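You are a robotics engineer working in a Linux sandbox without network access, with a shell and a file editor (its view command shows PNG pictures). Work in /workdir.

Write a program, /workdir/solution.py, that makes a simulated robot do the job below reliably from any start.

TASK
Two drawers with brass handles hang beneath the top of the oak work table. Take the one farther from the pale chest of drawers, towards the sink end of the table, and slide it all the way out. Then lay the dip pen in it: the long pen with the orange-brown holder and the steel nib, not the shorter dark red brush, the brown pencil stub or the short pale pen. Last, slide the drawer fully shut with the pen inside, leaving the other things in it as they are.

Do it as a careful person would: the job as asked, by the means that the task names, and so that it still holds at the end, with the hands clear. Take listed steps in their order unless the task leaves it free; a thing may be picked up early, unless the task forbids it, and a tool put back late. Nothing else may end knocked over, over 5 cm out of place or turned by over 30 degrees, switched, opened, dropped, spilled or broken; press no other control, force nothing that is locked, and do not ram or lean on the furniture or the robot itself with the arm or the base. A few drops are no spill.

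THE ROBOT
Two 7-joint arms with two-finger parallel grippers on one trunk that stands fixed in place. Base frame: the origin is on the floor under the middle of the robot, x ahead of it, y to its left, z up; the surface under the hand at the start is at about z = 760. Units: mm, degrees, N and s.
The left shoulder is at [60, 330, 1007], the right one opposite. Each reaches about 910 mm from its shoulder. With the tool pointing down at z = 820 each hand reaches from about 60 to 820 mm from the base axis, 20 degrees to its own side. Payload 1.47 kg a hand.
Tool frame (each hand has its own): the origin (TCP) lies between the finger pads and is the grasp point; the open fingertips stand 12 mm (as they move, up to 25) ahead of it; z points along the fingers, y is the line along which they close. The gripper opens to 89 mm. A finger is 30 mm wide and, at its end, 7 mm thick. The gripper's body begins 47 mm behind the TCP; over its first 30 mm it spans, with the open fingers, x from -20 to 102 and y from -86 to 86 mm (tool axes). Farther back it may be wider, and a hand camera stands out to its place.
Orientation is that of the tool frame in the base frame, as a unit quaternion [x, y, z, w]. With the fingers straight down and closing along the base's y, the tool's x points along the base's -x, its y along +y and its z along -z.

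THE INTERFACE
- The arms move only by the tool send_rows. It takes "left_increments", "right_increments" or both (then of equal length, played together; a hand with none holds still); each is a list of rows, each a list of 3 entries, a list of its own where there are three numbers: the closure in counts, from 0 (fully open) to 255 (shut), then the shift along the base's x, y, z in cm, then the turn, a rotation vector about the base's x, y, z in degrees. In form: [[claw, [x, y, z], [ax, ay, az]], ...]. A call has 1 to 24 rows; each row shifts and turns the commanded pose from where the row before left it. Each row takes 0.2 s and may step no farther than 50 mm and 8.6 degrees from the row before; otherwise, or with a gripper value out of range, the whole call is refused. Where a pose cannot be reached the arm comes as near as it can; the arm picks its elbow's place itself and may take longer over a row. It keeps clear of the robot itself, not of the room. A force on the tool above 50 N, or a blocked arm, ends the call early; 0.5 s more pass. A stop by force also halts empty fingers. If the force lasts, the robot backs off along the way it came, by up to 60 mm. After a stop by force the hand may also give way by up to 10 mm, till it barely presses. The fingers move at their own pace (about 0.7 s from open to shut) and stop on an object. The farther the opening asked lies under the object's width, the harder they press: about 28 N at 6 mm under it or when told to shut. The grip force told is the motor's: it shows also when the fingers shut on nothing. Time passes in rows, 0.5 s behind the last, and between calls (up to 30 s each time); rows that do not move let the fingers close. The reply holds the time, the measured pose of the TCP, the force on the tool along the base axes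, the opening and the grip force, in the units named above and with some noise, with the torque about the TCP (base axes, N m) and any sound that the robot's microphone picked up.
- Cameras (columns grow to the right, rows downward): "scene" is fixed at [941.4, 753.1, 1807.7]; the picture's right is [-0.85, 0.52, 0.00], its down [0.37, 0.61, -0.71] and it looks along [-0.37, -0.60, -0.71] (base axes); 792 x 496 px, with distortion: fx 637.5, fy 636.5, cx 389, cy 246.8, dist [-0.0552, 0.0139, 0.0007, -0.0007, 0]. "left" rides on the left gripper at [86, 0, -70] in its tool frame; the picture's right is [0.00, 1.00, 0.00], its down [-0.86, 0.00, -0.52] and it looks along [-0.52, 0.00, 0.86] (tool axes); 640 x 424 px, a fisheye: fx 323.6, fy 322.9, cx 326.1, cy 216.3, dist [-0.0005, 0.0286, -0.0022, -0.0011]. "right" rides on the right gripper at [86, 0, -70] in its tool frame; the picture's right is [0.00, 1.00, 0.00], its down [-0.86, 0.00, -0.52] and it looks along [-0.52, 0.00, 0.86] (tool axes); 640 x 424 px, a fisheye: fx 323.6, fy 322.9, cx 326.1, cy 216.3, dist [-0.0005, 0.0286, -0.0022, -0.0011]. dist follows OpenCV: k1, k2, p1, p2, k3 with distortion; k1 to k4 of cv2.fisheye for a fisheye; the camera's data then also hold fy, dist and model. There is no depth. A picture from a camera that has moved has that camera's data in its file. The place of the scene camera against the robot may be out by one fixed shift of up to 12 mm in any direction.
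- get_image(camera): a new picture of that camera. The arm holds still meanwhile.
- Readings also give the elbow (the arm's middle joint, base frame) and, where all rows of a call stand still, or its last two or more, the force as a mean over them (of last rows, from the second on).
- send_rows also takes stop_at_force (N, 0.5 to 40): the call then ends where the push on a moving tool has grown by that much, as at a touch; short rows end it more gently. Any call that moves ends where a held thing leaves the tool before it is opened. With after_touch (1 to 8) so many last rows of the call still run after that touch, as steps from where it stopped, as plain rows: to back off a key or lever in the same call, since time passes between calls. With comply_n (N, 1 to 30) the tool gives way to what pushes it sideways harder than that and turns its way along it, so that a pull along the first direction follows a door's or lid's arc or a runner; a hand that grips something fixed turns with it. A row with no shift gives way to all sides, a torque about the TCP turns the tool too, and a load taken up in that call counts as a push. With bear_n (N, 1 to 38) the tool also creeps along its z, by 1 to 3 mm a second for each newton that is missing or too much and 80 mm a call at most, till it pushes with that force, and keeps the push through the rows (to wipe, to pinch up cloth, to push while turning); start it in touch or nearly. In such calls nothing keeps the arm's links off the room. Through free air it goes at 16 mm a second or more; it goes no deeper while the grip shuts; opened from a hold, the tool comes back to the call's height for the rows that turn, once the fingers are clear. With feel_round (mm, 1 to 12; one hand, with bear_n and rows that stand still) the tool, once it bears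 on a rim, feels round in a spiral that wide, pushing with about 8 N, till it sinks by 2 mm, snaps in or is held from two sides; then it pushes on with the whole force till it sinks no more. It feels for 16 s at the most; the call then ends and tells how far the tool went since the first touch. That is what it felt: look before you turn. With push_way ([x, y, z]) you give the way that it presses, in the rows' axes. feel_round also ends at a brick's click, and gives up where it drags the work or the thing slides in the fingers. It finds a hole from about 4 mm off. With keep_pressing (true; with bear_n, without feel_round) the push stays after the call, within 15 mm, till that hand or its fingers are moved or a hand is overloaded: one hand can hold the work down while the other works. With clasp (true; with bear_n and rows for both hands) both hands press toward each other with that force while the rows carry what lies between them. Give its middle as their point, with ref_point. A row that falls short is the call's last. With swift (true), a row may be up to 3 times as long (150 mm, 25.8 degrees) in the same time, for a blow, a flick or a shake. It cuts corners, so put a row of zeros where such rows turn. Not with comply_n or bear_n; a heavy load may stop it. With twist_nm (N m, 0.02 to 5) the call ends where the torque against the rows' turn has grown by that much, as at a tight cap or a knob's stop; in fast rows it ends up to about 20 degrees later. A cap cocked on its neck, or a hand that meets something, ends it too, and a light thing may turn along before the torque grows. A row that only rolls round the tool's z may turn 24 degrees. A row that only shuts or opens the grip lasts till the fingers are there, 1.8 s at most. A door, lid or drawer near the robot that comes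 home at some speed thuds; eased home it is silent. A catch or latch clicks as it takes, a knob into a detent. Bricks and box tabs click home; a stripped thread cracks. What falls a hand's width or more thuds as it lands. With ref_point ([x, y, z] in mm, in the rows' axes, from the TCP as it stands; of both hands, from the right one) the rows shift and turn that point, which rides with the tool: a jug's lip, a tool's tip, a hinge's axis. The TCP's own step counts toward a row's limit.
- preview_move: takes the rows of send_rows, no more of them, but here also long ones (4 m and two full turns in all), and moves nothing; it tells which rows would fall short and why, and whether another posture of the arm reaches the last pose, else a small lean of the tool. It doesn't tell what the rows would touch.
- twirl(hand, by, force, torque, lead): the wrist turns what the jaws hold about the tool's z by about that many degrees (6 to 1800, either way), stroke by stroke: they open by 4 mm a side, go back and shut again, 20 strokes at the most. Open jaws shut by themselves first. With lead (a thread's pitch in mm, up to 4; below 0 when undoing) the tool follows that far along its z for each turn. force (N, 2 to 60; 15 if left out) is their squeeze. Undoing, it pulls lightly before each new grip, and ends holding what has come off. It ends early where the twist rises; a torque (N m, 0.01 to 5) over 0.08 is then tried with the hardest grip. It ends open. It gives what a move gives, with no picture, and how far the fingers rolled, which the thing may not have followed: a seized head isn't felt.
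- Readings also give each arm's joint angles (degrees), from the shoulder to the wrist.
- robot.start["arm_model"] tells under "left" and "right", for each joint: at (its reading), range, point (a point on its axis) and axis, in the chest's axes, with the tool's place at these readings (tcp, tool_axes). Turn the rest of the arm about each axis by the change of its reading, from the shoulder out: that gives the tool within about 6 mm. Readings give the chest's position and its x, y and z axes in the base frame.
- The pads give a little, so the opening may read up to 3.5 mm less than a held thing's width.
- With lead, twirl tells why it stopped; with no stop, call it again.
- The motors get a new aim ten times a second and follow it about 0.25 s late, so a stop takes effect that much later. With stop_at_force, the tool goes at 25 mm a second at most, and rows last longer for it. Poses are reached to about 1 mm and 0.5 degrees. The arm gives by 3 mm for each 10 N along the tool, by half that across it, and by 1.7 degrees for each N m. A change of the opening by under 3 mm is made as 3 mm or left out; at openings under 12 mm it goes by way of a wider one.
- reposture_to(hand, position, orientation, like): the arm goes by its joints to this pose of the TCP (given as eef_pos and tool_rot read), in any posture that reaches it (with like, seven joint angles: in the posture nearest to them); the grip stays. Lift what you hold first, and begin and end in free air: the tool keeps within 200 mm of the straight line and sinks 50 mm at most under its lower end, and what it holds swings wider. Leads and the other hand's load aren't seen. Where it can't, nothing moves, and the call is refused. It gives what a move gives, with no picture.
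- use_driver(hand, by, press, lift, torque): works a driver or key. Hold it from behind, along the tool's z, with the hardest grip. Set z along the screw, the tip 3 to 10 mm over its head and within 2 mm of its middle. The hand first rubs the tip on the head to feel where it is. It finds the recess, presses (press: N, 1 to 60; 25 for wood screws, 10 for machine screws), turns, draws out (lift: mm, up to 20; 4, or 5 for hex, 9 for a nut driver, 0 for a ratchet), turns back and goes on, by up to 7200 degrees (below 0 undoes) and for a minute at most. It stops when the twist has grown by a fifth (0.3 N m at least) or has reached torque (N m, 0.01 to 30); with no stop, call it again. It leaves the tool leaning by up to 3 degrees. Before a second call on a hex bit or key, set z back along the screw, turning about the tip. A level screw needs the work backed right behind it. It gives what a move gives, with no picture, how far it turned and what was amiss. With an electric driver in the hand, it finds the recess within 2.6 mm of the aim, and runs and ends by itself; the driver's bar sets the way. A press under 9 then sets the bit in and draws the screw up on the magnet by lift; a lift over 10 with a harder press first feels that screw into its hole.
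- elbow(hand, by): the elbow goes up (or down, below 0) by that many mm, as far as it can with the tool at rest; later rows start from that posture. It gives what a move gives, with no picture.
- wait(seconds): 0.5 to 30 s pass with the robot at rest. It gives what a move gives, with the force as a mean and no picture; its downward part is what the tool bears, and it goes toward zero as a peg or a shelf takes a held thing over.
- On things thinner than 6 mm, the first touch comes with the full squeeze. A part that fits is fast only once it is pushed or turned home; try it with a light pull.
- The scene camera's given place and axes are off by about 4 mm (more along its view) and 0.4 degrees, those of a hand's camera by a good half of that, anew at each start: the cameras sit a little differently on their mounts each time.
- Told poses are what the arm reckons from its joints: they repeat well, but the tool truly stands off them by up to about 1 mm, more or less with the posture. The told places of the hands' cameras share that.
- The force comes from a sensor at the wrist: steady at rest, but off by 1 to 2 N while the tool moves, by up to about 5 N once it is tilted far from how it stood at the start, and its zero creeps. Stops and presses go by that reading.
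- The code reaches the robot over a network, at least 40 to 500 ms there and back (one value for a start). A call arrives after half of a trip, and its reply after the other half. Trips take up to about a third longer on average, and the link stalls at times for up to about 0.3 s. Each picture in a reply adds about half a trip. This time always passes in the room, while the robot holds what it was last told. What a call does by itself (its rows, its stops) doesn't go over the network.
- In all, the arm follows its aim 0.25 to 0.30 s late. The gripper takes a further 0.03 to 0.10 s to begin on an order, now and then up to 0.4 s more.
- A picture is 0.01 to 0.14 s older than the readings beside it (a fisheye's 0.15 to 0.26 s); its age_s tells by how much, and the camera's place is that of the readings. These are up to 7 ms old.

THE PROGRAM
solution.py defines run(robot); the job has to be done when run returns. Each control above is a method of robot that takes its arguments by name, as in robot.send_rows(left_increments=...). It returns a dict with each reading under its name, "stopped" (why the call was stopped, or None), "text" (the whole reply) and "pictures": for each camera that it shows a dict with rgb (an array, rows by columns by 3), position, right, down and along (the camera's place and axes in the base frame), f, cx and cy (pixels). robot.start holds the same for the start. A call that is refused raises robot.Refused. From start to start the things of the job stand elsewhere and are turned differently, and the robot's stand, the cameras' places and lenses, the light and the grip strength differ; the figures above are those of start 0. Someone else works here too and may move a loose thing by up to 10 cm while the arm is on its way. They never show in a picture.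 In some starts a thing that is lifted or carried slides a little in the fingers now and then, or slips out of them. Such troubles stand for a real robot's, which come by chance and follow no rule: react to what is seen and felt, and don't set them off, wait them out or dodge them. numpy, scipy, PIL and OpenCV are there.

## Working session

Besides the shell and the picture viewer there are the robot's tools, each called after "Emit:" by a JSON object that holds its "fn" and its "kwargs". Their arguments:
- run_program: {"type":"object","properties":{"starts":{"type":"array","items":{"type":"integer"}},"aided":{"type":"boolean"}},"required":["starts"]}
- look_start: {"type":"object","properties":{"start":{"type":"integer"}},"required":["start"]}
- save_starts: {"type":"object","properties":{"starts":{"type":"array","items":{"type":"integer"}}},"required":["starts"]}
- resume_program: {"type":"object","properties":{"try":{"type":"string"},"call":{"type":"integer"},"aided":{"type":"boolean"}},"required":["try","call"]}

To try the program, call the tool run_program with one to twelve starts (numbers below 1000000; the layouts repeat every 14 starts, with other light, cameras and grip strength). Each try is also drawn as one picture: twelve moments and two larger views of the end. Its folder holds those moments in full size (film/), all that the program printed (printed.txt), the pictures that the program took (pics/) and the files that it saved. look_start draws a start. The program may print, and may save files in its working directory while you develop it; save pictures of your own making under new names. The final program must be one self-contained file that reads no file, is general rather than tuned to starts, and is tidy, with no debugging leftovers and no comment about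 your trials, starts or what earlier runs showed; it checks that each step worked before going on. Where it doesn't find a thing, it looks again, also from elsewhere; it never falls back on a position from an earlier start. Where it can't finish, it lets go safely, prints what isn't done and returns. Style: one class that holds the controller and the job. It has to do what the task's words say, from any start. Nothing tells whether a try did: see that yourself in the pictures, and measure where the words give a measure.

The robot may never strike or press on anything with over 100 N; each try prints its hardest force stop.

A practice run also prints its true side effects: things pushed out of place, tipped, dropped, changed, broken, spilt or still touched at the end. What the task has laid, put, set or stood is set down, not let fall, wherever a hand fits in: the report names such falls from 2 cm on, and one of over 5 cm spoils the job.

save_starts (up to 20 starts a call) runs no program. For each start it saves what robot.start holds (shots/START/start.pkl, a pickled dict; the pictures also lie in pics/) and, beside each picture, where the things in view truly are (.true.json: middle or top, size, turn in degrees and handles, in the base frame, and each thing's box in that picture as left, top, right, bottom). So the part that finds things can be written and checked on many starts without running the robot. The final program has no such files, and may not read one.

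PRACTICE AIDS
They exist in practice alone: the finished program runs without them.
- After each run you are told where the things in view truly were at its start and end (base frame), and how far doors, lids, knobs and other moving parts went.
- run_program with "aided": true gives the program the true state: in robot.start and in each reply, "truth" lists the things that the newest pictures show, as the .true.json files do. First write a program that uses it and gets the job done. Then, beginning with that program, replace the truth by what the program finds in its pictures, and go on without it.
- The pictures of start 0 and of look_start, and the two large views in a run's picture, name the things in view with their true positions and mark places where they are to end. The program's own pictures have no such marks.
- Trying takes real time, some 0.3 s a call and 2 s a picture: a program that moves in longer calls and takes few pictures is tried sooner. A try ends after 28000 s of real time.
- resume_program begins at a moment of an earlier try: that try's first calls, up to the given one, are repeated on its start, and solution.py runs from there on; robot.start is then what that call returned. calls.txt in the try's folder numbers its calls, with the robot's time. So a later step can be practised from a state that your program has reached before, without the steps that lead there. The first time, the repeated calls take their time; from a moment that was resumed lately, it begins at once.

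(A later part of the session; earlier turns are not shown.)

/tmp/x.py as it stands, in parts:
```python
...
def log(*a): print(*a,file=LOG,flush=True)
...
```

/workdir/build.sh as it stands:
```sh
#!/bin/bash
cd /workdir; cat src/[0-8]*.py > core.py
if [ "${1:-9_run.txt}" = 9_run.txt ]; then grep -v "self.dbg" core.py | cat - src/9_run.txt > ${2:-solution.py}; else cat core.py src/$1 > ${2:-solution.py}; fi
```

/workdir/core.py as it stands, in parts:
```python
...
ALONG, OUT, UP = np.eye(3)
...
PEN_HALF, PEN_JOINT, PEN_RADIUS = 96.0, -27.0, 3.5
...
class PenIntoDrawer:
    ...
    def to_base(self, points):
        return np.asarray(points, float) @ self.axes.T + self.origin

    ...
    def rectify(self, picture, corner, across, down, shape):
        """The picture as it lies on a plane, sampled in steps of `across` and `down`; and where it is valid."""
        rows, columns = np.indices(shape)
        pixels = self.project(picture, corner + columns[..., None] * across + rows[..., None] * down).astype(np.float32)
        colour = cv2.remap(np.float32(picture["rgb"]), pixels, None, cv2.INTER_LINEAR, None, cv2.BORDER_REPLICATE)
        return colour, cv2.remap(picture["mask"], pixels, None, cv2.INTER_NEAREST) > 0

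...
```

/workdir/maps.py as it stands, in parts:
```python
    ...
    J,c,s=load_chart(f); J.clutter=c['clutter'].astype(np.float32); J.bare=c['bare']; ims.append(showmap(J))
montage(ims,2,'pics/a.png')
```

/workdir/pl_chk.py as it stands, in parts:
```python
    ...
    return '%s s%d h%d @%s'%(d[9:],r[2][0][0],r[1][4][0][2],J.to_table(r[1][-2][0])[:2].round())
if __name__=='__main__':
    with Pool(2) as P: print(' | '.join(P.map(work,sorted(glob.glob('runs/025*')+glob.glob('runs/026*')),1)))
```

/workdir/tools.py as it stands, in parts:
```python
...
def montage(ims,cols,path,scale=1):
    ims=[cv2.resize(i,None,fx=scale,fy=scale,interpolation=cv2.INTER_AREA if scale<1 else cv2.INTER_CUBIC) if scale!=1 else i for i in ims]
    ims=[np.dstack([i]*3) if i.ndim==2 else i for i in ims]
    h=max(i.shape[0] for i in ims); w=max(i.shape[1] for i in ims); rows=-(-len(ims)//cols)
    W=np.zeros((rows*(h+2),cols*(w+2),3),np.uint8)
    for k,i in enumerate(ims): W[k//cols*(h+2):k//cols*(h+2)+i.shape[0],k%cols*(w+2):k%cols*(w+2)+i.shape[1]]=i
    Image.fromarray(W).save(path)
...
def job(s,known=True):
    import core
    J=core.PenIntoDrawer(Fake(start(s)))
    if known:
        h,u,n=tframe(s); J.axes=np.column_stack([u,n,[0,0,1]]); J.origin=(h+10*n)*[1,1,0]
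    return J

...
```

```bash
cd /workdir && cat src/30_drawer.py src/40_map.py src/9_run.txt src/9_bottom.txt; cat tools.py; cat sm.sh; diff <(./build.sh 9_run.txt /tmp/x.py; cat /tmp/x.py) final_b.py && echo same
```

```text
    # ------------------------------------------------------------------ working the drawer

    @staticmethod
    def hand_points(gap):
        """Points on the hand (tool frame): first those on the fingertips, then the rest."""
        def filled(*sides):
            return list(itertools.product(*(np.linspace(a, b, int(abs(b - a) / 7) + 2) for a, b in sides)))

        half = gap / 2
        tips, rest = [], []
        for side in (-1, 1):
            tips += filled((-15, 15), (side * half, side * (half + 7)), (FINGERTIP - 5, FINGERTIP))
            rest += filled((-15, 15), (side * half, side * (half + 11)), (-12, FINGERTIP - 14))
            rest += filled((-15, 15), (side * half, side * (half + 22)), (-30, -14))
            rest += filled((-15, 15), (side * 40, side * (60 + half * 0.6)), (-75, -45))
        rest += filled((-22, 22), (-50, 50), (-52, -47)) + filled((-38, 38), (-52, 52), (-105, -100))
        rest += filled((-60, -25), (-25, 25), (-85, -80)) + filled((75, 114), (-19, 19), (-90, -62))
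        return np.array(tips), np.array(rest)

    def face_bar(self, start, end):
        """Bring the hand that can best take the bar from `start` to `end` (mm out) before it; its tool axes too."""
        body = np.vstack(self.hand_points(BAR_GAP))
        choices = []
        for pitch, veer, side in itertools.product((2, 9), (-20, -10, 0, 10, 20), (-1, 1)):
            tool = self.turn(UP, veer) @ self.turn(ALONG, pitch) @ self.tool_frame(-OUT, side * ALONG)
            points = self.bar + (body - [0, 0, 4]) @ tool.T
            if self.box_distance(points, [-500, -500, DRAWER_RIM + 3], [500, 0, TABLE_TOP]).min() < 4:
                continue
            tool = self.axes @ tool
            first, last = (self.to_base(self.bar + [0, out, 0]) for out in (start, end))
            back = STAND_BACK * tool[:, 2]
            places = [first - back + self.way_in(start), first - back - 20 * UP, first, last, last - back - 20 * UP,
                      last - back + self.way_in(end)]
            choices += [(hand, [(place, tool) for place in places], abs(veer) / 10) for hand in HANDS]
        choice = self.go_to_best(choices)
        if not choice:
            raise RuntimeError("neither arm can follow the drawer's handle")
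        return choice[0], choice[1][0][1]

    def way_in(self, out):
        """From before the bar to free air: away from the table, or up where the drawer stands far out."""
        return 110 * UP if out > 100 else 50 * self.axes[:, 1] + 20 * UP

    def sight_bar(self, hand, tool, out):
        """Measure the bar where it should stand `out` mm out, looking again from a little aside."""
        self.grip(hand, LOOK_GAP)
        for aside in ([0, 0, 0], [25, 10, 0], [-25, 10, 0]):
            bar = self.measure_bar(hand, self.bar + [0, out, 0] + aside, tool)
            if bar is not None:
                return bar
        raise RuntimeError("the drawer's handle is not where it should be")

    def take_bar(self, hand, tool, bar):
        """Close the fingers on the bar from above and below; tell whether they hold it."""
        grasp = self.to_base(bar) - (4 + 15 * abs(tool[:, 2] @ self.axes[:, 0])) * tool[:, 2]
        self.grip(hand, BAR_GAP)
        self.move(hand, grasp - 50 * tool[:, 2], tool)
        if not self.move(hand, grasp, tool, step=4, stop_at_force=4):
            self.shift(hand, -4 * tool[:, 2])
        if np.linalg.norm(grasp - self.position(hand)) > 12:
            return False
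        self.grip(hand, 0, comply_n=3)
        return 5 < self.gap(hand) < 16

    def leave_bar(self, hand):
        self.grip(hand, BAR_GAP)
        self.shift(hand, -40 * self.rotation(hand)[:, 2], step=15)

    def slide(self, hand, distance, effort):
        """Slide the held bar out (or in, below 0), the last stretch slowly; tell whether it met a stop."""
        way = np.sign(distance) * self.axes[:, 1]
        most = abs(distance) - 15
        if most > 3 and not self.shift(hand, way * most, step=5, stop_at_force=effort + 8, comply_n=6):
            return True
        return not self.shift(hand, way * 34, step=1.45, stop_at_force=effort, comply_n=6)

    def work_drawer(self, goal):
        """Slide the drawer to its stop, which should lie `goal` mm out, and see that it stays there."""
        hand, tool = self.face_bar(self.pulled, goal)
        bar = self.sight_bar(hand, tool, self.pulled)
        error = bar - self.bar - [0, self.pulled, 0]
        if self.pulled and abs(error[1]) > 18:
            self.pulled, error[1] = self.pulled + error[1], 0
        self.origin, self.bar[2] = self.to_base(error * [1, 1, 0]), bar[2]
        bar = self.bar + [0, self.pulled, 0]
        for effort in (8, 12, 16, 20, 25):
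            before, stopped = bar[1], False
            if self.take_bar(hand, tool, bar):
                held = self.position(hand)
                stopped = self.slide(hand, goal - self.pulled, effort)
                self.pulled += (self.position(hand) - held) @ self.axes[:, 1]
            self.leave_bar(hand)
            bar = self.sight_bar(hand, tool, self.pulled)
            self.pulled = bar[1] - self.bar[1]
            short = (goal - self.pulled) * (1 if goal else -1)
            if stopped and (short < 2.5 or (short < 18 and abs(bar[1] - before) < 1)):
                self.shift(hand, self.way_in(goal) + 20 * UP)
                self.pulled = max(self.pulled, 0) if goal else 0.0
                return hand
        raise RuntimeError(f"the drawer stays {self.pulled:.0f} mm out")

    # ------------------------------------------------------------------ mapping what lies about

    @staticmethod
    def level_at(place):
        return DRAWER_FLOOR if place[1] > 0 else TABLE_TOP

    def drawer_middle(self):
        """The middle of the part of the drawer's floor that stands out."""
        return 0, (self.pulled - DRAWER_FRONT) / 2

    def before_robot(self, along, out):
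        """A place on the table, counted along its edge from the robot's chest."""
        return self.to_table([130, 0, 0])[0] + along, out

    def survey(self, place):
        """Four looks down on a place (table frame) on the table or in the drawer; none if no arm gets there.

        A place that has been looked at before is looked at from another side."""
        centre = np.array([place[0], place[1], self.level_at(place)])
        height = 290 if place[1] < 0 else 340
        earlier = [ahead for seen, ahead in self.surveys if np.linalg.norm(seen - centre) < 40]
        choices = []
        for veer in range(0, 360, 30):
            ahead, whim = self.turn(UP, veer)[:, 1], self.random.random()
            for lean in (-40, -26, -12, 2, 18, 34):
                tool = self.axes @ self.tool_frame(np.tan(np.radians(lean)) * ahead - UP, -ahead)
                eye = centre + height * (UP - np.tan(np.radians(lean + 16)) * ahead)
                eyes = [eye + on * ahead + by * np.cross(UP, ahead) for on, by in LOOK_STEPS]
                path = [(self.to_base(eye) - tool @ CAMERA, tool) for eye in eyes]
                cost = abs(lean + 16) / 10 + abs(ahead[0]) + whim + sum(3 * (ahead @ other > 0.8) for other in earlier)
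                choices += [(hand, path, cost, ahead) for hand in HANDS]
        choice = self.go_to_best(choices)
        if not choice:
            return []
        hand, path, _, ahead = choice
        self.surveys.append((centre, ahead))
        if self.gap(hand) < FULL_GAP - 5:
            self.grip(hand, FULL_GAP)
        pictures = [self.look(hand)]
        for pose in path[1:]:
            self.move(hand, *pose)
            pictures.append(self.look(hand))
        self.chart(pictures, centre)
        return pictures

    @staticmethod
    def specks(mask, size):
        """The patches of a mask that have fewer than `size` cells."""
        labels = ndimage.label(mask, np.ones((3, 3)))[0]
        return mask & (np.bincount(labels.ravel())[labels] < size)

    def relief(self, pictures, corner, shape):
        """Points (table frame) that stand above the level of `corner`, by sweeping a plane through the pictures."""
        views = [self.from_above(picture, corner, shape, 1.0) for picture in pictures]
        grains = [self.grain(colour, 0.8, 3.0) for colour, _ in views]
        clear = [cv2.erode(valid.astype(np.uint8), np.ones((13, 13)), borderValue=0) for _, valid in views]
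        rises = np.concatenate([np.arange(-3, 45, 3.0), np.arange(45, 140, 2.5)])
        points = []
        for mine, reference in enumerate(pictures):
            fits, counts = np.zeros((2, len(rises), *shape), np.float32)
            for (level, rise), (other, picture) in itertools.product(enumerate(rises), enumerate(pictures)):
                if other != mine:
                    grain = self.seen_as(reference, picture, grains[other], corner, 1.0, rise)
                    seen = self.seen_as(reference, picture, clear[other], corner, 1.0, rise)
                    fits[level] += seen * self.likeness(grains[mine], grain, (11, 11))
                    counts[level] += seen
            flat = (fits[:3] / np.maximum(counts[:3], 1)).max(0)
            fits = np.where(counts > 1, fits / (counts + 0.3), 0)
            rise, fit = rises[fits.argmax(0)].astype(np.float32), fits.max(0)
            steady = cv2.dilate(rise, np.ones((3, 3))) - cv2.erode(rise, np.ones((3, 3))) < 8
            sure = (fit > 0.66) & (fit > flat + 0.06) & steady & (clear[mine] > 0) & (counts[1] > 0)
            rows, columns = np.nonzero(sure & ~self.specks(sure, 40))
            ground = corner + np.column_stack([columns, rows, 0 * rows])
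            eye = self.to_table(reference["position"])
            points.append(ground + (eye - ground) * (rise[rows, columns] / (eye[2] - corner[2]))[:, None])
        return points

    def surfaces(self):
        """Masks of the map's cells on the table top and on the open drawer's floor."""
        rows, columns = np.indices(MAP_SHAPE) * MAP_STEP
        along, out = columns + MAP_CORNER[0], rows + MAP_CORNER[1]
        return out < 0, (out >= 0) & (out < self.pulled - DRAWER_FRONT) & (np.abs(along) < DRAWER_INNER)

    def surface_at(self, place):
        return self.surfaces()[int(place[1] > 0)]

    @staticmethod
    def cells(points):
        index = np.round((points[..., :2] - MAP_CORNER) / MAP_STEP).astype(int)
        return np.clip(index[..., 1], 0, MAP_SHAPE[0] - 1), np.clip(index[..., 0], 0, MAP_SHAPE[1] - 1)

    def chart(self, pictures, centre):
        """Enter into the map how high things stand round `centre`, and where there is bare oak."""
        surface = self.surface_at(centre)
        rows, columns = np.indices(MAP_SHAPE) * MAP_STEP
        near = np.maximum(abs(columns + MAP_CORNER[0] - centre[0]), abs(rows + MAP_CORNER[1] - centre[1])) < 300
        views = [self.from_above(picture, [*MAP_CORNER, centre[2]], MAP_SHAPE, MAP_STEP) for picture in pictures]
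        odd, seen = np.zeros(MAP_SHAPE), np.zeros(MAP_SHAPE)
        for colour, valid in views:
            valid = valid & surface & near
            if not valid.any():
                continue
            red, green, blue = cv2.split(cv2.GaussianBlur(colour, (0, 0), 0.7) + 2)
            hue, depth = (green - blue) / np.maximum(red - blue, 0.1 * red), (red - blue) / red
            oak = (abs(hue - np.median(hue[valid])) < 0.16) & (depth > 0.5 * np.median(depth[valid]))
            odd += valid & ~(oak & (red > 0.45 * cv2.medianBlur(red.clip(0, 255).astype(np.uint8), 25)))
            seen += valid
        self.bare[seen > 0] = ((2 * odd <= seen) | self.specks(2 * odd > seen, 8))[seen > 0]
        self.clutter[seen > 2] = 0
        points = np.vstack(self.relief(pictures, centre - [340, 340, 0], (680, 680)))
        points = points[(surface & near)[self.cells(points)]]
        heights = np.zeros(MAP_SHAPE, np.float32)
        np.maximum.at(heights, self.cells(points), points[:, 2] - centre[2])
        for level in (120, 90, 60, 30, 7):
            heights[self.specks(heights > level, 30)] = level
        self.clutter = np.maximum(self.clutter, heights * (heights > 7))

    def ground(self, pen):
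        """Maps without the pen: the tops of things with ever wider margins, and the distance to all that is not
        bare oak. Pictures make things look fatter than they are, so the first map trims the low ones."""
        table, floor = self.surfaces()
        own = np.ones(MAP_SHAPE, bool)
        own[self.cells(self.pen_points(pen))] = False
        from_pen = ndimage.distance_transform_edt(own) * MAP_STEP
        clutter = np.where((from_pen < 13) & (self.clutter < 16), 0, self.clutter)
        bare = (self.bare | (from_pen < 8)) & (table | floor) & (clutter == 0)
        level = np.where(table, TABLE_TOP, np.where(floor, DRAWER_FLOOR, DRAWER_RIM))
        furniture = ndimage.maximum_filter(level, 5)
        trimmed = np.where(clutter < 35, ndimage.minimum_filter(clutter, 7), clutter)
        tops = [ndimage.maximum_filter(np.maximum(furniture, level + things * (table | floor)), size)
                for things, size in ((trimmed, 3), (clutter, 3), (clutter, 6), (clutter, 10))]
        return tops, ndimage.distance_transform_edt(bare) * MAP_STEP



def run(robot):
    PenIntoDrawer(robot).do_job()


import pickle
def run(robot):
    J=PenIntoDrawer(robot); J.find_table(); J.find_handle(); out=[]
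    pen=J.find_pen(None); tops,free=J.ground(pen)
    H=[e[0][0] for h,e in J.holds(True) if h[1][2,2]<-.999 and round(h[0][0]) in (-65,-28,10,45,70)]
    H=[H[i] for i in np.random.default_rng(int(robot.start['left_eef_pos'][0])).permutation(len(H))]
    for side in (1,-1):
      for e in H:
        if e[1][0,0]*side<0: continue
        g=J.held(pen,*e)
        if J.crowding(g,J.hand_points(22),tops,free)>7: continue
        hv=J.hover(pen,g); path=[(J.to_base(p),J.axes@R) for p,R in (hv,g)]
        c=J.go_to_best([('right',path,0)])
        if not c: continue
        seen=J.confirm_pen('right',path[0],pen)
        if not seen:
            print('unseen'); J.grip('right',FULL_GAP); pen=J.find_pen(pen[0]); tops,free=J.ground(pen); continue
        pen=seen; place,tool=J.held(pen,*e); J.grip('right',PEN_GAP); J.move('right',J.to_base(place+100*UP),J.axes@tool)
        J.move('right',J.to_base(place+2*UP),J.axes@tool,stop_at_force=5)
        out.append(dict(picture=J.look('right'),pen=pen,entry=e,origin=J.origin,axes=J.axes)); pickle.dump(out,open('bottom.pkl','wb'))
        J.rise('right')
    print(len(out))
import numpy as np, cv2, pickle, json, glob
from PIL import Image
def load_pic(png):
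    p=json.load(open(png.replace('.png','.json')))
    p={k:(np.array(v) if isinstance(v,list) else v) for k,v in p.items()}
    p['rgb']=np.array(Image.open(png).convert('RGB')); return p
def project(p,P):
    d=np.asarray(P,float)-p['position']
    x,y,z=d@p['right'],d@p['down'],d@p['along']; k=p['dist']
    if p['model']=='fisheye':
        r=np.hypot(x,y)+1e-9; t=np.arctan2(r,z); t2=t*t
        s=t*(1+t2*(k[0]+t2*(k[1]+t2*(k[2]+t2*k[3]))))/r
        a,b=x*s,y*s; bad=t>1.35
    else:
        bad=z<1; z=np.maximum(z,1); a,b=x/z,y/z; r2=a*a+b*b; bad=bad|(r2>1.2)
        s=1+r2*(k[0]+r2*(k[1]+r2*k[4]))
        a,b=a*s+2*k[2]*a*b+k[3]*(r2+2*a*a), b*s+k[2]*(r2+2*b*b)+2*k[3]*a*b
    return np.where(bad[...,None],-1e4,np.stack([p['f']*a+p['cx'],p['fy']*b+p['cy']],-1))
def ray(p,uv):
    uv=np.asarray(uv,float).reshape(-1,1,2); K=np.array([[p['f'],0,p['cx']],[0,p['fy'],p['cy']],[0,0,1]])
    n=(cv2.fisheye.undistortPoints(uv,K,p['dist']) if p['model']=='fisheye' else cv2.undistortPoints(uv,K,p['dist'])).reshape(-1,2)
    d=n[:,:1]*p['right']+n[:,1:]*p['down']+p['along']; return d/np.linalg.norm(d,axis=1,keepdims=True)
def ortho(p,o,a,b,w,h,res):
    i,j=np.meshgrid(np.arange(w),np.arange(h))
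    P=np.array(o)+i[...,None]*res*np.array(a)+j[...,None]*res*np.array(b)
    uv=project(p,P).astype(np.float32)
    return cv2.remap(p['rgb'],uv[...,0],uv[...,1],cv2.INTER_CUBIC)
def truth(s):
    T={}
    for c in ['scene','left','right']:
        for t in json.load(open(f'/workdir/shots/{s}/pics/000_{c}.true.json'))['things']: T[t['name']]=t
    return T
def tframe(s):
    t=truth(s%14)['pen drawer']; n=np.array(t['axis']); n/=np.linalg.norm(n); u=np.array([n[1],-n[0],0]); h=np.array(t['handles'][0]); return h,u,n
def start(s): return pickle.load(open(f'/workdir/shots/{s}/start.pkl','rb'))
def montage(ims,cols,path,scale=1):
    ims=[cv2.resize(i,None,fx=scale,fy=scale,interpolation=cv2.INTER_AREA if scale<1 else cv2.INTER_CUBIC) if scale!=1 else i for i in ims]
    ims=[np.dstack([i]*3) if i.ndim==2 else i for i in ims]
    h=max(i.shape[0] for i in ims); w=max(i.shape[1] for i in ims); rows=-(-len(ims)//cols)
    W=np.zeros((rows*(h+2),cols*(w+2),3),np.uint8)
    for k,i in enumerate(ims): W[k//cols*(h+2):k//cols*(h+2)+i.shape[0],k%cols*(w+2):k%cols*(w+2)+i.shape[1]]=i
    Image.fromarray(W).save(path)
def tri(obs):
    A=np.zeros((3,3));b=np.zeros(3)
    for p,uv in obs:
        d=ray(p,uv)[0]; M=np.eye(3)-np.outer(d,d); A+=M; b+=M@p['position']
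    return np.linalg.solve(A,b)
class Fake:
    Refused=ValueError
    def __init__(s,d): s.start=d
def job(s,known=True):
    import core
    J=core.PenIntoDrawer(Fake(start(s)))
    if known:
        h,u,n=tframe(s); J.axes=np.column_stack([u,n,[0,0,1]]); J.origin=(h+10*n)*[1,1,0]
    return J

def pic(J,f,gap=89):
    p=load_pic(f); from scipy.spatial.transform import Rotation as Rot
    z=p['along']*.8555+p['down']*.5178; y=p['right']; R=np.column_stack([np.cross(y,z),y,z])
    J.now=dict(J.now,right_eef_pos=p['position']-R@[86,0,-70],right_tool_rot=Rot.from_matrix(R).as_quat(),right_finger_gap=gap)
    return J.masked('right',p)
def showmap(J,u0=-850,u1=260,n0=-700,n1=300):
    import core
    r0,c0=J.cells(np.array([u0,n0,0.])); r1,c1=J.cells(np.array([u1,n1,0.]))
    h=J.clutter[r0:r1,c0:c1]; b=J.bare[r0:r1,c0:c1]
    im=cv2.applyColorMap(np.clip(np.sqrt(np.maximum(h,0)/120)*255,0,255).astype(np.uint8),cv2.COLORMAP_JET)[...,::-1].copy()
    im[h<=0]=np.where(b[h<=0,None],220,90); return im
#!/bin/bash
# one line per run
cd /workdir/runs
for d in "$@"; do python3 - $d <<'P'
import sys,re
d=sys.argv[1]; L=open(d+'/log.txt').read().split('\n')
def n(k,x=''): return sum(1 for l in L if re.match(r'\S+ '+k+' ',l) and x in l)
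pl=[re.search(r'-> \((\w+),\((\[.*?\]),(\[.*?\]).*?\),\((\[.*?\]),(\[.*?\])\),([\d.]+)',l) for l in L if ' plan_transfer ' in l]
print(d,'edge',n('table_edge'),'bar',n('measure_bar'),'/none',n('measure_bar','-> None'),'take',n('take_bar'),'/F',n('take_bar','-> False'),'surveys',n('chart'),'confirm',n('confirm_pen'),'/none',n('confirm_pen','-> None'),'pick',n('pick_up'),'/F',n('pick_up','-> False'),'carry/F',n('carry','-> False'),'go/F',n('go','-> False'),'move/F',sum(1 for l in L if ' move ' in l and '-> False' in l),
 ' '.join(m and '%s s%s z%s @%s h%s;'%(m[1][0],m[2].split(',')[0][1:],m[3].replace(' ','').replace('0.0','0'),m[4].replace(', 649.5','').replace('.0','').replace(' ',''),m[6][:3]) or 'NOPLAN' for m in pl[:4]))
P
done
same
```

```bash
cd /workdir && cat > bt.py <<'E'
import pickle,glob,numpy as np,cv2,core
from tools import *
def load():
    for f in sorted(glob.glob('runs/027_start*/bottom.pkl')):
        s=int(f.split('start')[1].split('/')[0])
        for k,d in enumerate(pickle.load(open(f,'rb'))):
            J=job(s%14,False); J.origin,J.axes=d['origin'],d['axes']; yield s,k,J,d
if __name__=='__main__':
    ims=[]
    for s,k,J,d in load():
        m,dr=d['pen']; a=np.cross(core.UP,dr)
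        c,v=J.rectify(d['picture'],J.to_base(m-150*dr-16*a),J.axes@dr/1.5,J.axes@a/1.5,(48,450))
        c=np.clip(c*1.3,0,255).astype(np.uint8); c[~v]//=4
        cv2.putText(c,'%d %d %d'%(s,k,d['entry'][0][0]),(0,10),0,.4,(255,255,255)); ims.append(c)
    montage(ims,3,'pics/a.png')
E
python3 bt.py
```

```text
(no output)
```

View /workdir/pics/a.png

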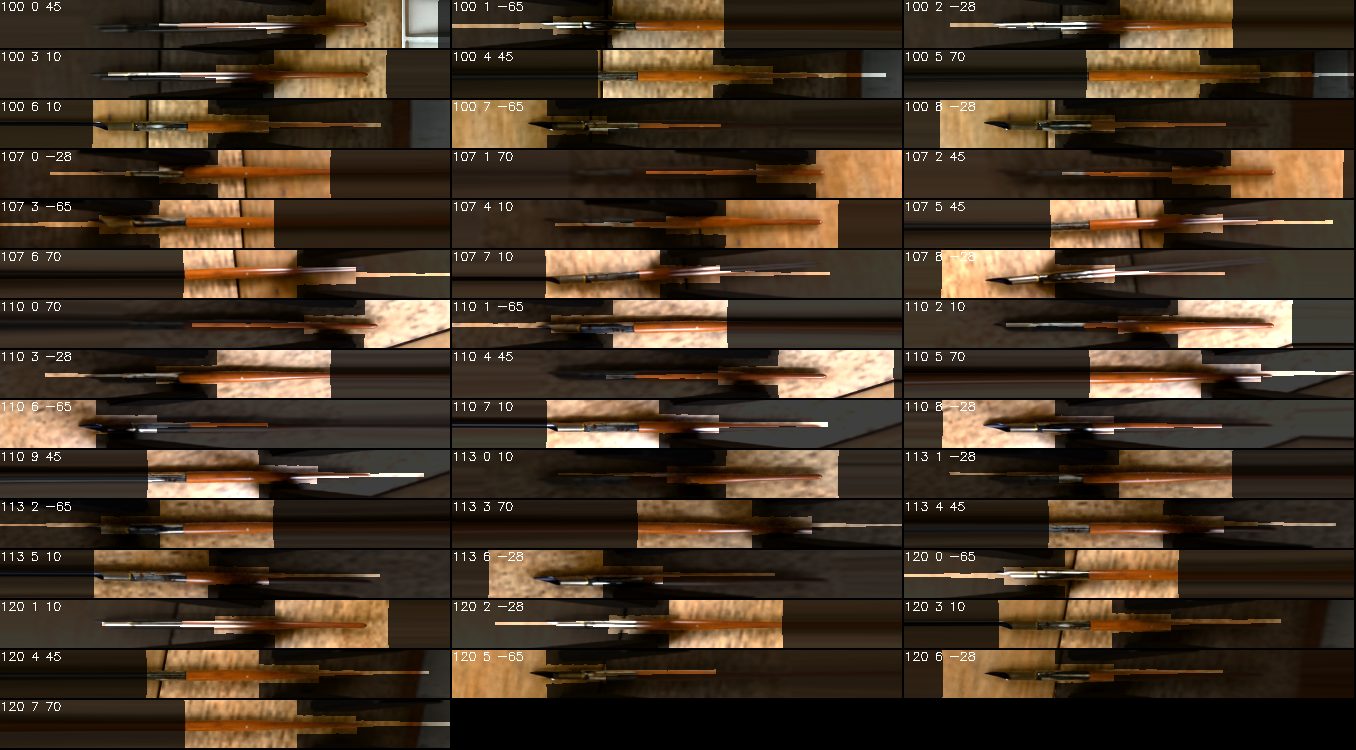

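```bash
cd /workdir && cat > bt2.py <<'E'
from bt import *
from core import *
def lead(self, picture, pen, th=0.12, td=0.3):
    along, across = np.arange(-200, 200), np.arange(-15, 16)
    aside = np.cross(UP, pen[1])
    corner = self.to_base(pen[0] + along[0] * pen[1] + across[0] * aside)
    strip, valid = self.rectify(picture, corner, self.axes @ pen[1], self.axes @ aside, (len(across), len(along)))
    logs = np.log(cv2.blur(strip, (5, 3)) + 6)
    beyond = logs[abs(across) < 8, None] - np.array([logs[:4].mean(0), logs[-4:].mean(0)])
    holder = (beyond @ [1, -0.8, -0.2]).min(1).max(0) > th
    steel = abs(beyond).max(3).min(1).max(0) > td
    kinds = np.where(holder, 2, steel)
    slides = np.arange(-120, 121, 5)
    expected = np.digitize(along - slides[:, None], [-90, PEN_JOINT, 90]) % 3
    agreed = ((expected == kinds) & valid.all(0)).sum(1)
    return agreed[abs(slides) > 35].max() - agreed[abs(slides) < 15].max(), ''.join(' -#'[k] if k else '.' for k in kinds[valid.all(0)])
if __name__=='__main__':
  D=list(load())
  for s,k,J,d in D:
    m,dr=d['pen']; l,t=lead(J,d['picture'],d['pen'])
    o=[]
    for sh in (-100,-80,-60,60,80,100):
        # pen assumed at m-sh*dr, truly sh further on
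        o.append(int(lead(J,d['picture'],(m-sh*dr,dr))[0]))
    print(s,k,int(d['entry'][0][0]),int(d['entry'][1][0,0]),'|',l,o,t)
E
python3 bt2.py
```

```text
100 0 45 1 | -26 [27, 27, 27, 26, 26, 26] ##########################--...........................-------------------
100 1 -65 1 | 6 [74, 74, 66, 0, 11, 31] ##########################################################################
100 2 -28 1 | -19 [69, 49, 29, 29, 49, 69] ###########################################################################
100 3 10 1 | -9 [39, 19, 9, 55, 62, 62] ##############################################################---.........
100 4 45 -1 | 15 [71, 76, 75, -5, 4, 24] ############################################################################
100 5 70 -1 | 0 [75, 71, 51, 7, 27, 47] ###########################################################################
100 6 10 -1 | 39 [42, 56, 70, -2, -13, 2] ----################################---############-#########################
100 7 -65 -1 | -8 [10, 8, 8, 40, 64, 69] ................................................................---------###
100 8 -28 -1 | 4 [8, 8, 9, -4, 0, 1] ..............................-----####################################----##
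107 0 -28 1 | -17 [67, 47, 27, 30, 50, 70] ##########################################################################
107 1 70 1 | -3 [69, 60, 40, 3, 3, 3] #####.......................................................................
107 2 45 1 | -27 [44, 44, 41, 27, 27, 27] #############################..............................................
107 3 -65 1 | 6 [76, 76, 66, 0, 13, 33] ############################################################################
107 4 10 1 | -10 [40, 20, 10, 55, 62, 62] ###############################################################...........
107 5 45 -1 | 15 [70, 75, 75, -5, 3, 23] ###########################################################################
107 6 70 -1 | 0 [75, 70, 50, 8, 28, 48] ###########################################################################
107 7 10 -1 | 50 [36, 56, 76, 0, -19, 0] ############################################################################
107 8 -28 -1 | -6 [20, 20, 20, 6, 24, 24] ..............................--------------------##########################
110 0 70 1 | -7 [52, 32, 29, 8, 8, 7] #########--..............................-----------------------------------
110 1 -65 1 | 6 [77, 77, 66, 0, 14, 34] #############################################################################
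110 2 10 1 | -10 [40, 20, 10, 55, 62, 62] ################################################################............
110 3 -28 1 | -18 [68, 48, 28, 30, 50, 70] ###########################################################################
110 4 45 1 | -29 [31, 31, 31, 32, 32, 32] ################################-...............................------------
110 5 70 -1 | 0 [74, 69, 49, 8, 28, 48] ##########################################################################
110 6 -65 -1 | -4 [4, 14, 14, 30, 41, 55] ...................................................--------------##########
110 7 10 -1 | 49 [35, 55, 74, 0, -18, 0] ##########################################################################
110 8 -28 -1 | 16 [1, 1, 12, 0, 0, -1] ............................--#############################################
110 9 45 -1 | 14 [69, 73, 73, -4, 2, 22] #########################################################################
113 0 10 1 | -9 [39, 19, 9, 55, 62, 62] ###############################################################-..........
113 1 -28 1 | -19 [69, 49, 29, 29, 49, 69] ###########################################################################
113 2 -65 1 | 6 [75, 75, 66, 0, 12, 32] ###########################################################################
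113 3 70 -1 | 0 [76, 69, 49, 10, 30, 50] ############################################################################
113 4 45 -1 | 16 [70, 76, 76, -6, 3, 23] ############################################################################
113 5 10 -1 | 50 [36, 56, 76, 0, -19, 0] ############################################################################
113 6 -28 -1 | 19 [5, 1, 14, -1, -1, -1] ...........................---##############################################
120 0 -65 1 | 4 [76, 76, 66, 1, 14, 34] -###########################################################################
120 1 10 1 | -11 [40, 20, 11, 54, 60, 60] ############################################################----...........
120 2 -28 1 | -18 [68, 48, 28, 30, 50, 70] ###########################################################################
120 3 10 -1 | 15 [40, 42, 44, -4, -9, 4] -----####################--##########--###-----##----------################
120 4 45 -1 | -3 [64, 64, 54, 3, 6, 26] #####--###-----###-------##################################################
120 5 -65 -1 | -5 [5, 5, 5, 41, 65, 67] .................................................................-------###
120 6 -28 -1 | 3 [11, 11, 14, -3, 5, 8] .............................----------#################################-##
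120 7 70 -1 | 0 [74, 69, 49, 8, 28, 48] ##########################################################################
```

```bash
cd /workdir && cat > bt2.py <<'E'
from bt import *
from core import *
import sys
def lead(self, picture, pen, th=0.2, td=0.3):
    along, across = np.arange(-200, 200), np.arange(-16, 17)
    aside = np.cross(UP, pen[1])
    corner = self.to_base(pen[0] + along[0] * pen[1] + across[0] * aside)
    strip, valid = self.rectify(picture, corner, self.axes @ pen[1], self.axes @ aside, (len(across), len(along)))
    logs = np.log(cv2.blur(strip, (7, 3)) + 6)
    beyond = logs[abs(across) < 9, None] - np.array([logs[:4].mean(0), logs[-4:].mean(0)])
    distinct = abs(beyond).max(3).min(1)
    row = distinct.argmax(0), np.arange(len(along))
    warm=(beyond @ [1, -0.8, -0.2]).min(1)[row]
    kinds = (distinct[row] > td) * (1 + (warm > th))
    slides = np.arange(-120, 121, 5)
    expected = np.digitize(along - slides[:, None], [-90, PEN_JOINT, 90]) % 3
    agreed = ((expected == kinds) & valid.all(0)).sum(1)
    v=valid.all(0)
    return agreed[abs(slides) > 35].max() - agreed[abs(slides) < 15].max(), ''.join(' -#'[k] if k else '.' for k in kinds[v]), (along[v],warm[v],distinct[row][v],(beyond@[1,-.8,-.2]).mean(1).min(0)[v],(beyond@[1,-.8,-.2]).mean(1).max(0)[v])
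if __name__=='__main__':
  D=list(load()); F=[]
  for s,k,J,d in D:
    m,dr=d['pen']; l,t,f=lead(J,d['picture'],d['pen']); F.append(np.array(f))
    o=[]
    for sh in (-100,-80,-60,60,80,100):
        o.append(int(lead(J,d['picture'],(m-sh*dr,dr))[0]))
    print(s,k,int(d['entry'][0][0]),int(d['entry'][1][0,0]),'|',l,o,t)
  F=np.hstack(F)
  for a in range(-130,140,10):
    m=(F[0]>=a)&(F[0]<a+10)
    if m.any(): print(a,m.sum(),*[np.percentile(x[m],[5,50,95]).round(2) for x in F[1:]])
E
python3 bt2.py
```

```text
100 0 45 1 | -24 [27, 27, 27, 24, 24, 24] ########################----...........................-------------------
100 1 -65 1 | 2 [73, 73, 65, 1, 12, 32] --########################################################################
100 2 -28 1 | -19 [69, 49, 29, 29, 49, 69] ###########################################################################
100 3 10 1 | -9 [39, 19, 9, 54, 61, 61] #############################################################----.........
100 4 45 -1 | -23 [75, 75, 62, 23, 27, 47] ------------------------####################################################
100 5 70 -1 | 0 [75, 71, 51, 7, 27, 47] ###########################################################################
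100 6 10 -1 | -40 [72, 72, 58, 46, 53, 53] ---------####-------------------------------------------------###############
100 7 -65 -1 | -13 [13, 13, 13, 40, 70, 76] ...............................................................-------------
100 8 -28 -1 | -45 [46, 46, 46, 57, 76, 76] ..............................-----------------------------------------------
107 0 -28 1 | -17 [67, 47, 27, 30, 50, 70] ##########################################################################
107 1 70 1 | -2 [71, 62, 42, 2, 2, 2] ###-........................................................................
107 2 45 1 | -27 [45, 45, 42, 27, 27, 27] ############################-..............................................
107 3 -65 1 | -14 [75, 75, 53, 14, 27, 47] ---------------#############################################################
107 4 10 1 | -11 [41, 21, 11, 55, 62, 62] ##############################################################-...........
107 5 45 -1 | -13 [70, 70, 64, 13, 16, 36] --------------#####----####################################################
107 6 70 -1 | 0 [65, 65, 50, 3, 23, 43] ######################################################################-----
107 7 10 -1 | -16 [54, 54, 46, 16, 16, 16] #####------############--------------------------#####------################
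107 8 -28 -1 | -22 [33, 33, 33, 32, 50, 50] ..............................---------------------------------#############
110 0 70 1 | -7 [57, 37, 27, 7, 7, 7] #######----...........................--------------------------------------
110 1 -65 1 | 6 [77, 77, 66, 0, 14, 34] #############################################################################
110 2 10 1 | -11 [41, 21, 11, 55, 62, 62] ###############################################################-............
110 3 -28 1 | -18 [68, 48, 28, 30, 50, 70] ###########################################################################
110 4 45 1 | -28 [28, 28, 28, 30, 30, 32] ##############################---............................---------------
110 5 70 -1 | 0 [74, 69, 49, 8, 28, 48] ##########################################################################
110 6 -65 -1 | -5 [5, 15, 15, 26, 39, 55] .................................................-----------------#########
110 7 10 -1 | 49 [35, 55, 74, 0, -18, 0] ##########################################################################
110 8 -28 -1 | 12 [4, 4, 13, -3, 0, 0] .............................----##########################################
110 9 45 -1 | 14 [69, 73, 73, -4, 2, 22] #########################################################################
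113 0 10 1 | -11 [41, 21, 11, 53, 60, 60] #############################################-###############--...........
113 1 -28 1 | -19 [69, 49, 29, 29, 49, 69] ###########################################################################
113 2 -65 1 | 4 [75, 75, 66, 1, 13, 33] -##########################################################################
113 3 70 -1 | 0 [72, 67, 49, 8, 28, 48] ####################################################################--######
113 4 45 -1 | 16 [66, 72, 72, -6, 3, 21] ####################################################################--######
113 5 10 -1 | 50 [30, 44, 64, 0, -13, 0] #####################################################################-#-----
113 6 -28 -1 | 10 [12, 8, 13, -6, -1, 1] ...........................------#######################################----
120 0 -65 1 | 4 [73, 73, 60, 1, 14, 34] -#########---###############################################################
120 1 10 1 | -10 [39, 19, 10, 53, 59, 59] ###########################################################------..........
120 2 -28 1 | -18 [68, 48, 28, 30, 50, 70] ###########################################################################
120 3 10 -1 | -40 [75, 75, 62, 50, 59, 59] -----------------------------------------------------------################
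120 4 45 -1 | -25 [75, 75, 62, 25, 28, 48] -------------------------##################################################
120 5 -65 -1 | -8 [8, 8, 8, 41, 71, 73] .................................................................----------
120 6 -28 -1 | -45 [46, 46, 46, 55, 74, 74] ............................-----------------------------------------------
120 7 70 -1 | 0 [74, 69, 49, 8, 28, 48] ##########################################################################
-130 54 [-0.04 -0.02  0.02] [0.04 0.11 0.19] [-0.05 -0.01  0.  ] [0.01 0.03 0.04]
-120 80 [-0.04 -0.01  0.03] [0.03 0.09 0.24] [-0.06 -0.01  0.01] [0.01 0.03 0.04]
-110 80 [-0.08 -0.01  0.02] [0.04 0.1  0.4 ] [-0.05 -0.01  0.  ] [0.   0.02 0.06]
-100 80 [-0.06  0.03  0.3 ] [0.12 0.61 1.8 ] [-0.17 -0.03  0.02] [0.   0.08 0.32]
-90 94 [-0.34  0.03  0.44] [1.57 1.98 2.3 ] [-0.41 -0.25 -0.01] [0.1  0.18 0.49]
-80 100 [0.11 0.2  0.47] [1.   1.61 2.58] [-0.27 -0.16 -0.01] [0.18 0.22 0.51]
-70 100 [0.1  0.19 0.52] [0.95 1.55 2.78] [-0.31 -0.13 -0.04] [0.16 0.29 0.55]
-60 110 [-0.32  0.18  0.49] [1.01 1.51 2.54] [-0.4  -0.24 -0.1 ] [0.13 0.25 0.57]
-50 120 [-0.17  0.16  0.45] [0.83 1.48 2.56] [-0.37 -0.26 -0.13] [0.13 0.22 0.5 ]
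-40 150 [-0.21  0.24  0.52] [1.18 1.77 2.74] [-0.37 -0.2  -0.12] [0.1  0.35 0.54]
-30 183 [0.09 0.47 0.72] [1.3  2.02 2.74] [-0.24 -0.    0.07] [0.2  0.56 0.74]
-20 194 [0.33 0.67 0.74] [1.51 2.11 2.59] [-0.07  0.01  0.08] [0.58 0.71 0.77]
-10 176 [0.3  0.62 0.73] [1.62 2.14 2.63] [-0.04  0.01  0.04] [0.55 0.71 0.77]
0 200 [0.33 0.58 0.73] [1.43 2.16 2.77] [-0.06  0.03  0.06] [0.55 0.69 0.78]
10 200 [0.3  0.51 0.69] [1.16 2.03 2.63] [-0.12  0.02  0.06] [0.52 0.65 0.75]
20 165 [0.31 0.6  0.71] [1.54 2.1  2.32] [-0.08  0.    0.05] [0.52 0.68 0.75]
30 147 [0.26 0.57 0.73] [1.3  2.03 2.59] [-0.16 -0.    0.04] [0.45 0.66 0.75]
40 141 [0.21 0.52 0.69] [0.87 1.92 2.62] [-0.13 -0.    0.05] [0.43 0.62 0.76]
50 100 [0.31 0.54 0.66] [1.23 1.81 2.63] [-0.05  0.02  0.04] [0.44 0.6  0.67]
60 104 [0.34 0.45 0.62] [1.24 1.54 2.37] [-0.02  0.01  0.04] [0.45 0.52 0.64]
70 80 [0.24 0.4  0.57] [1.21 1.49 2.51] [-0.06 -0.01  0.04] [0.39 0.51 0.61]
80 80 [0.24 0.49 0.6 ] [1.06 1.62 2.22] [-0.1  -0.01  0.02] [0.38 0.55 0.65]
90 94 [-0.03  0.2   0.54] [0.11 0.63 1.75] [-0.05 -0.    0.01] [0.04 0.25 0.59]
100 89 [-0.06 -0.01  0.09] [0.06 0.11 0.3 ] [-0.06 -0.02  0.01] [-0.01  0.03  0.11]
110 50 [-0.08 -0.02  0.01] [0.05 0.09 0.17] [-0.06 -0.04  0.  ] [-0.02  0.01  0.04]
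120 50 [-0.08 -0.01  0.03] [0.04 0.15 0.53] [-0.06 -0.03 -0.  ] [-0.02  0.02  0.05]
130 50 [-0.04  0.01  0.04] [0.04 0.53 0.71] [-0.07 -0.    0.01] [-0.    0.05  0.08]
```

```bash
cd /workdir && cat > bt2.py <<'E'
from bt import *
from core import *
import sys
def lead(self, picture, pen, th=0.2, td=0.3, off=20):
    along, across = np.arange(-200, 200), np.arange(-16, 17)
    aside = np.cross(UP, pen[1])
    corner = self.to_base(pen[0] + along[0] * pen[1] + across[0] * aside)
    strip, valid = self.rectify(picture, corner, self.axes @ pen[1], self.axes @ aside, (len(across), len(along)))
    logs = np.log(cv2.blur(strip, (7, 3)) + off)
    beyond = logs[abs(across) < 9] - np.median(logs[abs(across) > 10], 0)
    warm = (beyond @ [1, -0.8, -0.2]).max(0)
    distinct = abs(beyond).max((0,2))
    kinds = np.where(warm > th, 2, distinct > td)
    slides = np.arange(-120, 121, 5)
    expected = np.digitize(along - slides[:, None], [-94, PEN_JOINT, 94]) % 3
    agreed = ((expected == kinds) & valid.all(0)).sum(1)
    v=valid.all(0)
    return agreed[abs(slides) > 35].max() - agreed[abs(slides) < 15].max(), ''.join(' -#'[k] if k else '.' for k in kinds[v]), (along[v],warm[v],distinct[v])
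if __name__=='__main__':
  D=list(load())
  for off in (15,25,40,60):
    F=np.hstack([np.array(lead(J,d['picture'],d['pen'],off=off)[2]) for s,k,J,d in D])
    print(off)
    for a,b in ((-200,-102),(-90,-33),(-22,60),(60,90),(102,200)):
        m=(F[0]>=a)&(F[0]<b); print(' ',a,m.sum(),*[np.percentile(x[m],[1,5,50,95,99]).round(2) for x in F[1:]])
E
python3 bt2.py
```

```text
15
  -200 294 [0.   0.01 0.02 0.05 0.06] [0.03 0.04 0.09 0.22 0.36]
  -90 629 [0.06 0.08 0.17 0.33 0.35] [0.73 0.89 1.47 2.09 2.18]
  -22 1363 [0.31 0.39 0.53 0.62 0.66] [1.07 1.23 1.57 2.11 2.19]
  60 264 [0.29 0.31 0.41 0.5  0.51] [1.06 1.11 1.32 1.93 1.99]
  102 286 [-0.03 -0.02  0.03  0.08  0.09] [0.04 0.05 0.12 0.87 0.9 ]
25
  -200 294 [0.   0.01 0.02 0.05 0.05] [0.03 0.03 0.08 0.2  0.33]
  -90 629 [0.04 0.05 0.12 0.23 0.24] [0.6  0.75 1.18 1.7  1.78]
  -22 1363 [0.22 0.31 0.43 0.52 0.54] [0.8  0.95 1.24 1.73 1.78]
  60 264 [0.22 0.22 0.34 0.41 0.42] [0.85 0.9  1.08 1.63 1.66]
  102 286 [-0.03 -0.02  0.03  0.07  0.08] [0.04 0.05 0.11 0.79 0.81]
40
  -200 294 [0.   0.01 0.02 0.05 0.05] [0.02 0.03 0.07 0.18 0.29]
  -90 629 [0.01 0.02 0.08 0.15 0.17] [0.48 0.64 0.94 1.36 1.43]
  -22 1363 [0.14 0.24 0.35 0.42 0.44] [0.62 0.71 0.96 1.39 1.44]
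  60 264 [0.14 0.15 0.27 0.32 0.34] [0.65 0.7  0.86 1.33 1.36]
  102 286 [-0.02 -0.02  0.03  0.06  0.07] [0.04 0.04 0.1  0.7  0.72]
60
  -200 294 [0.   0.01 0.01 0.04 0.05] [0.02 0.03 0.06 0.16 0.25]
  -90 629 [-0.    0.01  0.04  0.1   0.13] [0.4  0.54 0.76 1.1  1.15]
  -22 1363 [0.09 0.18 0.28 0.35 0.36] [0.49 0.55 0.75 1.12 1.17]
  60 264 [0.08 0.1  0.21 0.24 0.26] [0.5  0.55 0.68 1.09 1.12]
  102 286 [-0.02 -0.02  0.02  0.05  0.06] [0.03 0.04 0.09 0.61 0.63]
```

```bash
cd /workdir && cat > bt3.py <<'E'
from bt2 import *
D=list(load())
for off,th in ((40,0.19),(25,.26)):
  L=[];P=[]
  for s,k,J,d in D:
    m,dr=d['pen']; L.append(lead(J,d['picture'],d['pen'],th,.4,off)[0])
    for sh in (-100,-80,-60,60,80,100):
        e=d['entry'][0][0]
        if abs(e-sh)<90: P.append((sh,lead(J,d['picture'],(m-sh*dr,dr),th,.4,off)[0],e))
  P=np.array(P); print(sorted(map(int,L)))
  for t in (8,12,20): print(t,[(sh,round(float((P[P[:,0]==sh,1]>t).mean()),2)) for sh in (-100,-80,-60,60,80,100)])
E
python3 bt3.py
```

```text
[-43, -41, -41, -40, -40, -40, -40, -40, -40, -40, -27, -27, -26, -25, -25, -25, -24, -16, -16, -16, -16, -16, -16, -16, -15, -15, -15, -12, -12, -12, -12, -12, -11, -8, -7, -6, -2, -1, -1, 0, 0, 0, 0]
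8 [(-100, 0.89), (-80, 0.89), (-60, 0.93), (60, 0.77), (80, 0.84), (100, 0.8)]
12 [(-100, 0.89), (-80, 0.83), (-60, 0.75), (60, 0.77), (80, 0.84), (100, 0.8)]
20 [(-100, 0.83), (-80, 0.83), (-60, 0.71), (60, 0.77), (80, 0.84), (100, 0.8)]
[-43, -41, -40, -40, -40, -40, -40, -40, -40, -40, -27, -26, -26, -25, -25, -25, -24, -16, -16, -16, -16, -16, -16, -16, -15, -15, -14, -13, -13, -12, -12, -11, -11, -10, -8, -5, -1, -1, -1, 0, 0, 0, 0]
8 [(-100, 0.94), (-80, 0.94), (-60, 0.96), (60, 0.77), (80, 0.84), (100, 0.8)]
12 [(-100, 0.94), (-80, 0.89), (-60, 0.82), (60, 0.77), (80, 0.84), (100, 0.8)]
20 [(-100, 0.83), (-80, 0.83), (-60, 0.71), (60, 0.77), (80, 0.84), (100, 0.8)]
```

```bash
cd /workdir && python3 - <<'E'
import re
s=open('bt2.py').read()
a=s.index("    logs = np.log"); b=s.index("    kinds =")
s=s[:a]+'''    shades = cv2.blur(strip, (7, 3))[abs(across) < 9] / (np.median(strip[abs(across) > 10], 0) + 1)
    warm = (shades @ [1, -0.8, -0.2]).max(0)
    distinct = abs(shades - 1).max((0,2))
'''+s[b:].replace("(15,25,40,60)","(0,)")
open('bt2.py','w').write(s)
E
python3 bt2.py; sed -i 's/((40,0.19),(25,.26))/((0,.13),(0,.15),(0,.17))/' bt3.py; python3 bt3.py
```

```text
0
  -200 294 [-0.01  0.    0.03  0.06  0.07] [0.04 0.05 0.11 0.29 0.42]
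  -90 629 [0.06 0.07 0.1  0.15 0.2 ] [0.68 0.75 0.91 1.   2.3 ]
  -22 1363 [0.19 0.22 0.34 0.43 0.46] [0.87 0.91 0.96 0.99 1.1 ]
  60 264 [0.14 0.15 0.26 0.31 0.33] [0.79 0.81 0.88 0.97 1.  ]
  102 286 [-0.17 -0.03  0.04  0.07  0.08] [0.05 0.07 0.16 0.65 0.75]
[-40, -40, -40, -40, -40, -37, -36, -27, -27, -25, -25, -25, -24, -16, -16, -16, -16, -16, -15, -15, -15, -14, -14, -12, -12, -12, -11, -9, -9, -9, -9, -8, -8, -6, -6, -5, -4, -1, 0, 0, 0, 0, 6]
8 [(-100, 0.94), (-80, 0.94), (-60, 0.96), (60, 0.77), (80, 0.92), (100, 0.87)]
12 [(-100, 0.89), (-80, 0.89), (-60, 0.75), (60, 0.77), (80, 0.92), (100, 0.87)]
20 [(-100, 0.83), (-80, 0.83), (-60, 0.71), (60, 0.74), (80, 0.88), (100, 0.87)]
[-41, -40, -40, -40, -40, -40, -40, -38, -38, -27, -26, -25, -25, -25, -24, -20, -18, -16, -16, -16, -16, -16, -15, -15, -14, -14, -12, -12, -12, -10, -10, -9, -9, -8, -8, -8, -6, -4, -1, 0, 0, 0, 0]
8 [(-100, 0.94), (-80, 0.94), (-60, 0.96), (60, 0.8), (80, 0.92), (100, 0.87)]
12 [(-100, 0.94), (-80, 0.89), (-60, 0.75), (60, 0.8), (80, 0.92), (100, 0.87)]
20 [(-100, 0.83), (-80, 0.83), (-60, 0.71), (60, 0.74), (80, 0.88), (100, 0.8)]
[-41, -41, -40, -40, -40, -40, -40, -40, -40, -26, -26, -25, -25, -25, -24, -22, -18, -16, -16, -16, -16, -16, -16, -16, -16, -16, -15, -15, -14, -13, -12, -10, -10, -10, -9, -8, -5, -4, -1, 0, 0, 0, 0]
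8 [(-100, 0.94), (-80, 0.94), (-60, 0.96), (60, 0.8), (80, 0.92), (100, 0.87)]
12 [(-100, 0.94), (-80, 0.89), (-60, 0.79), (60, 0.8), (80, 0.92), (100, 0.87)]
20 [(-100, 0.83), (-80, 0.83), (-60, 0.71), (60, 0.77), (80, 0.88), (100, 0.8)]
```

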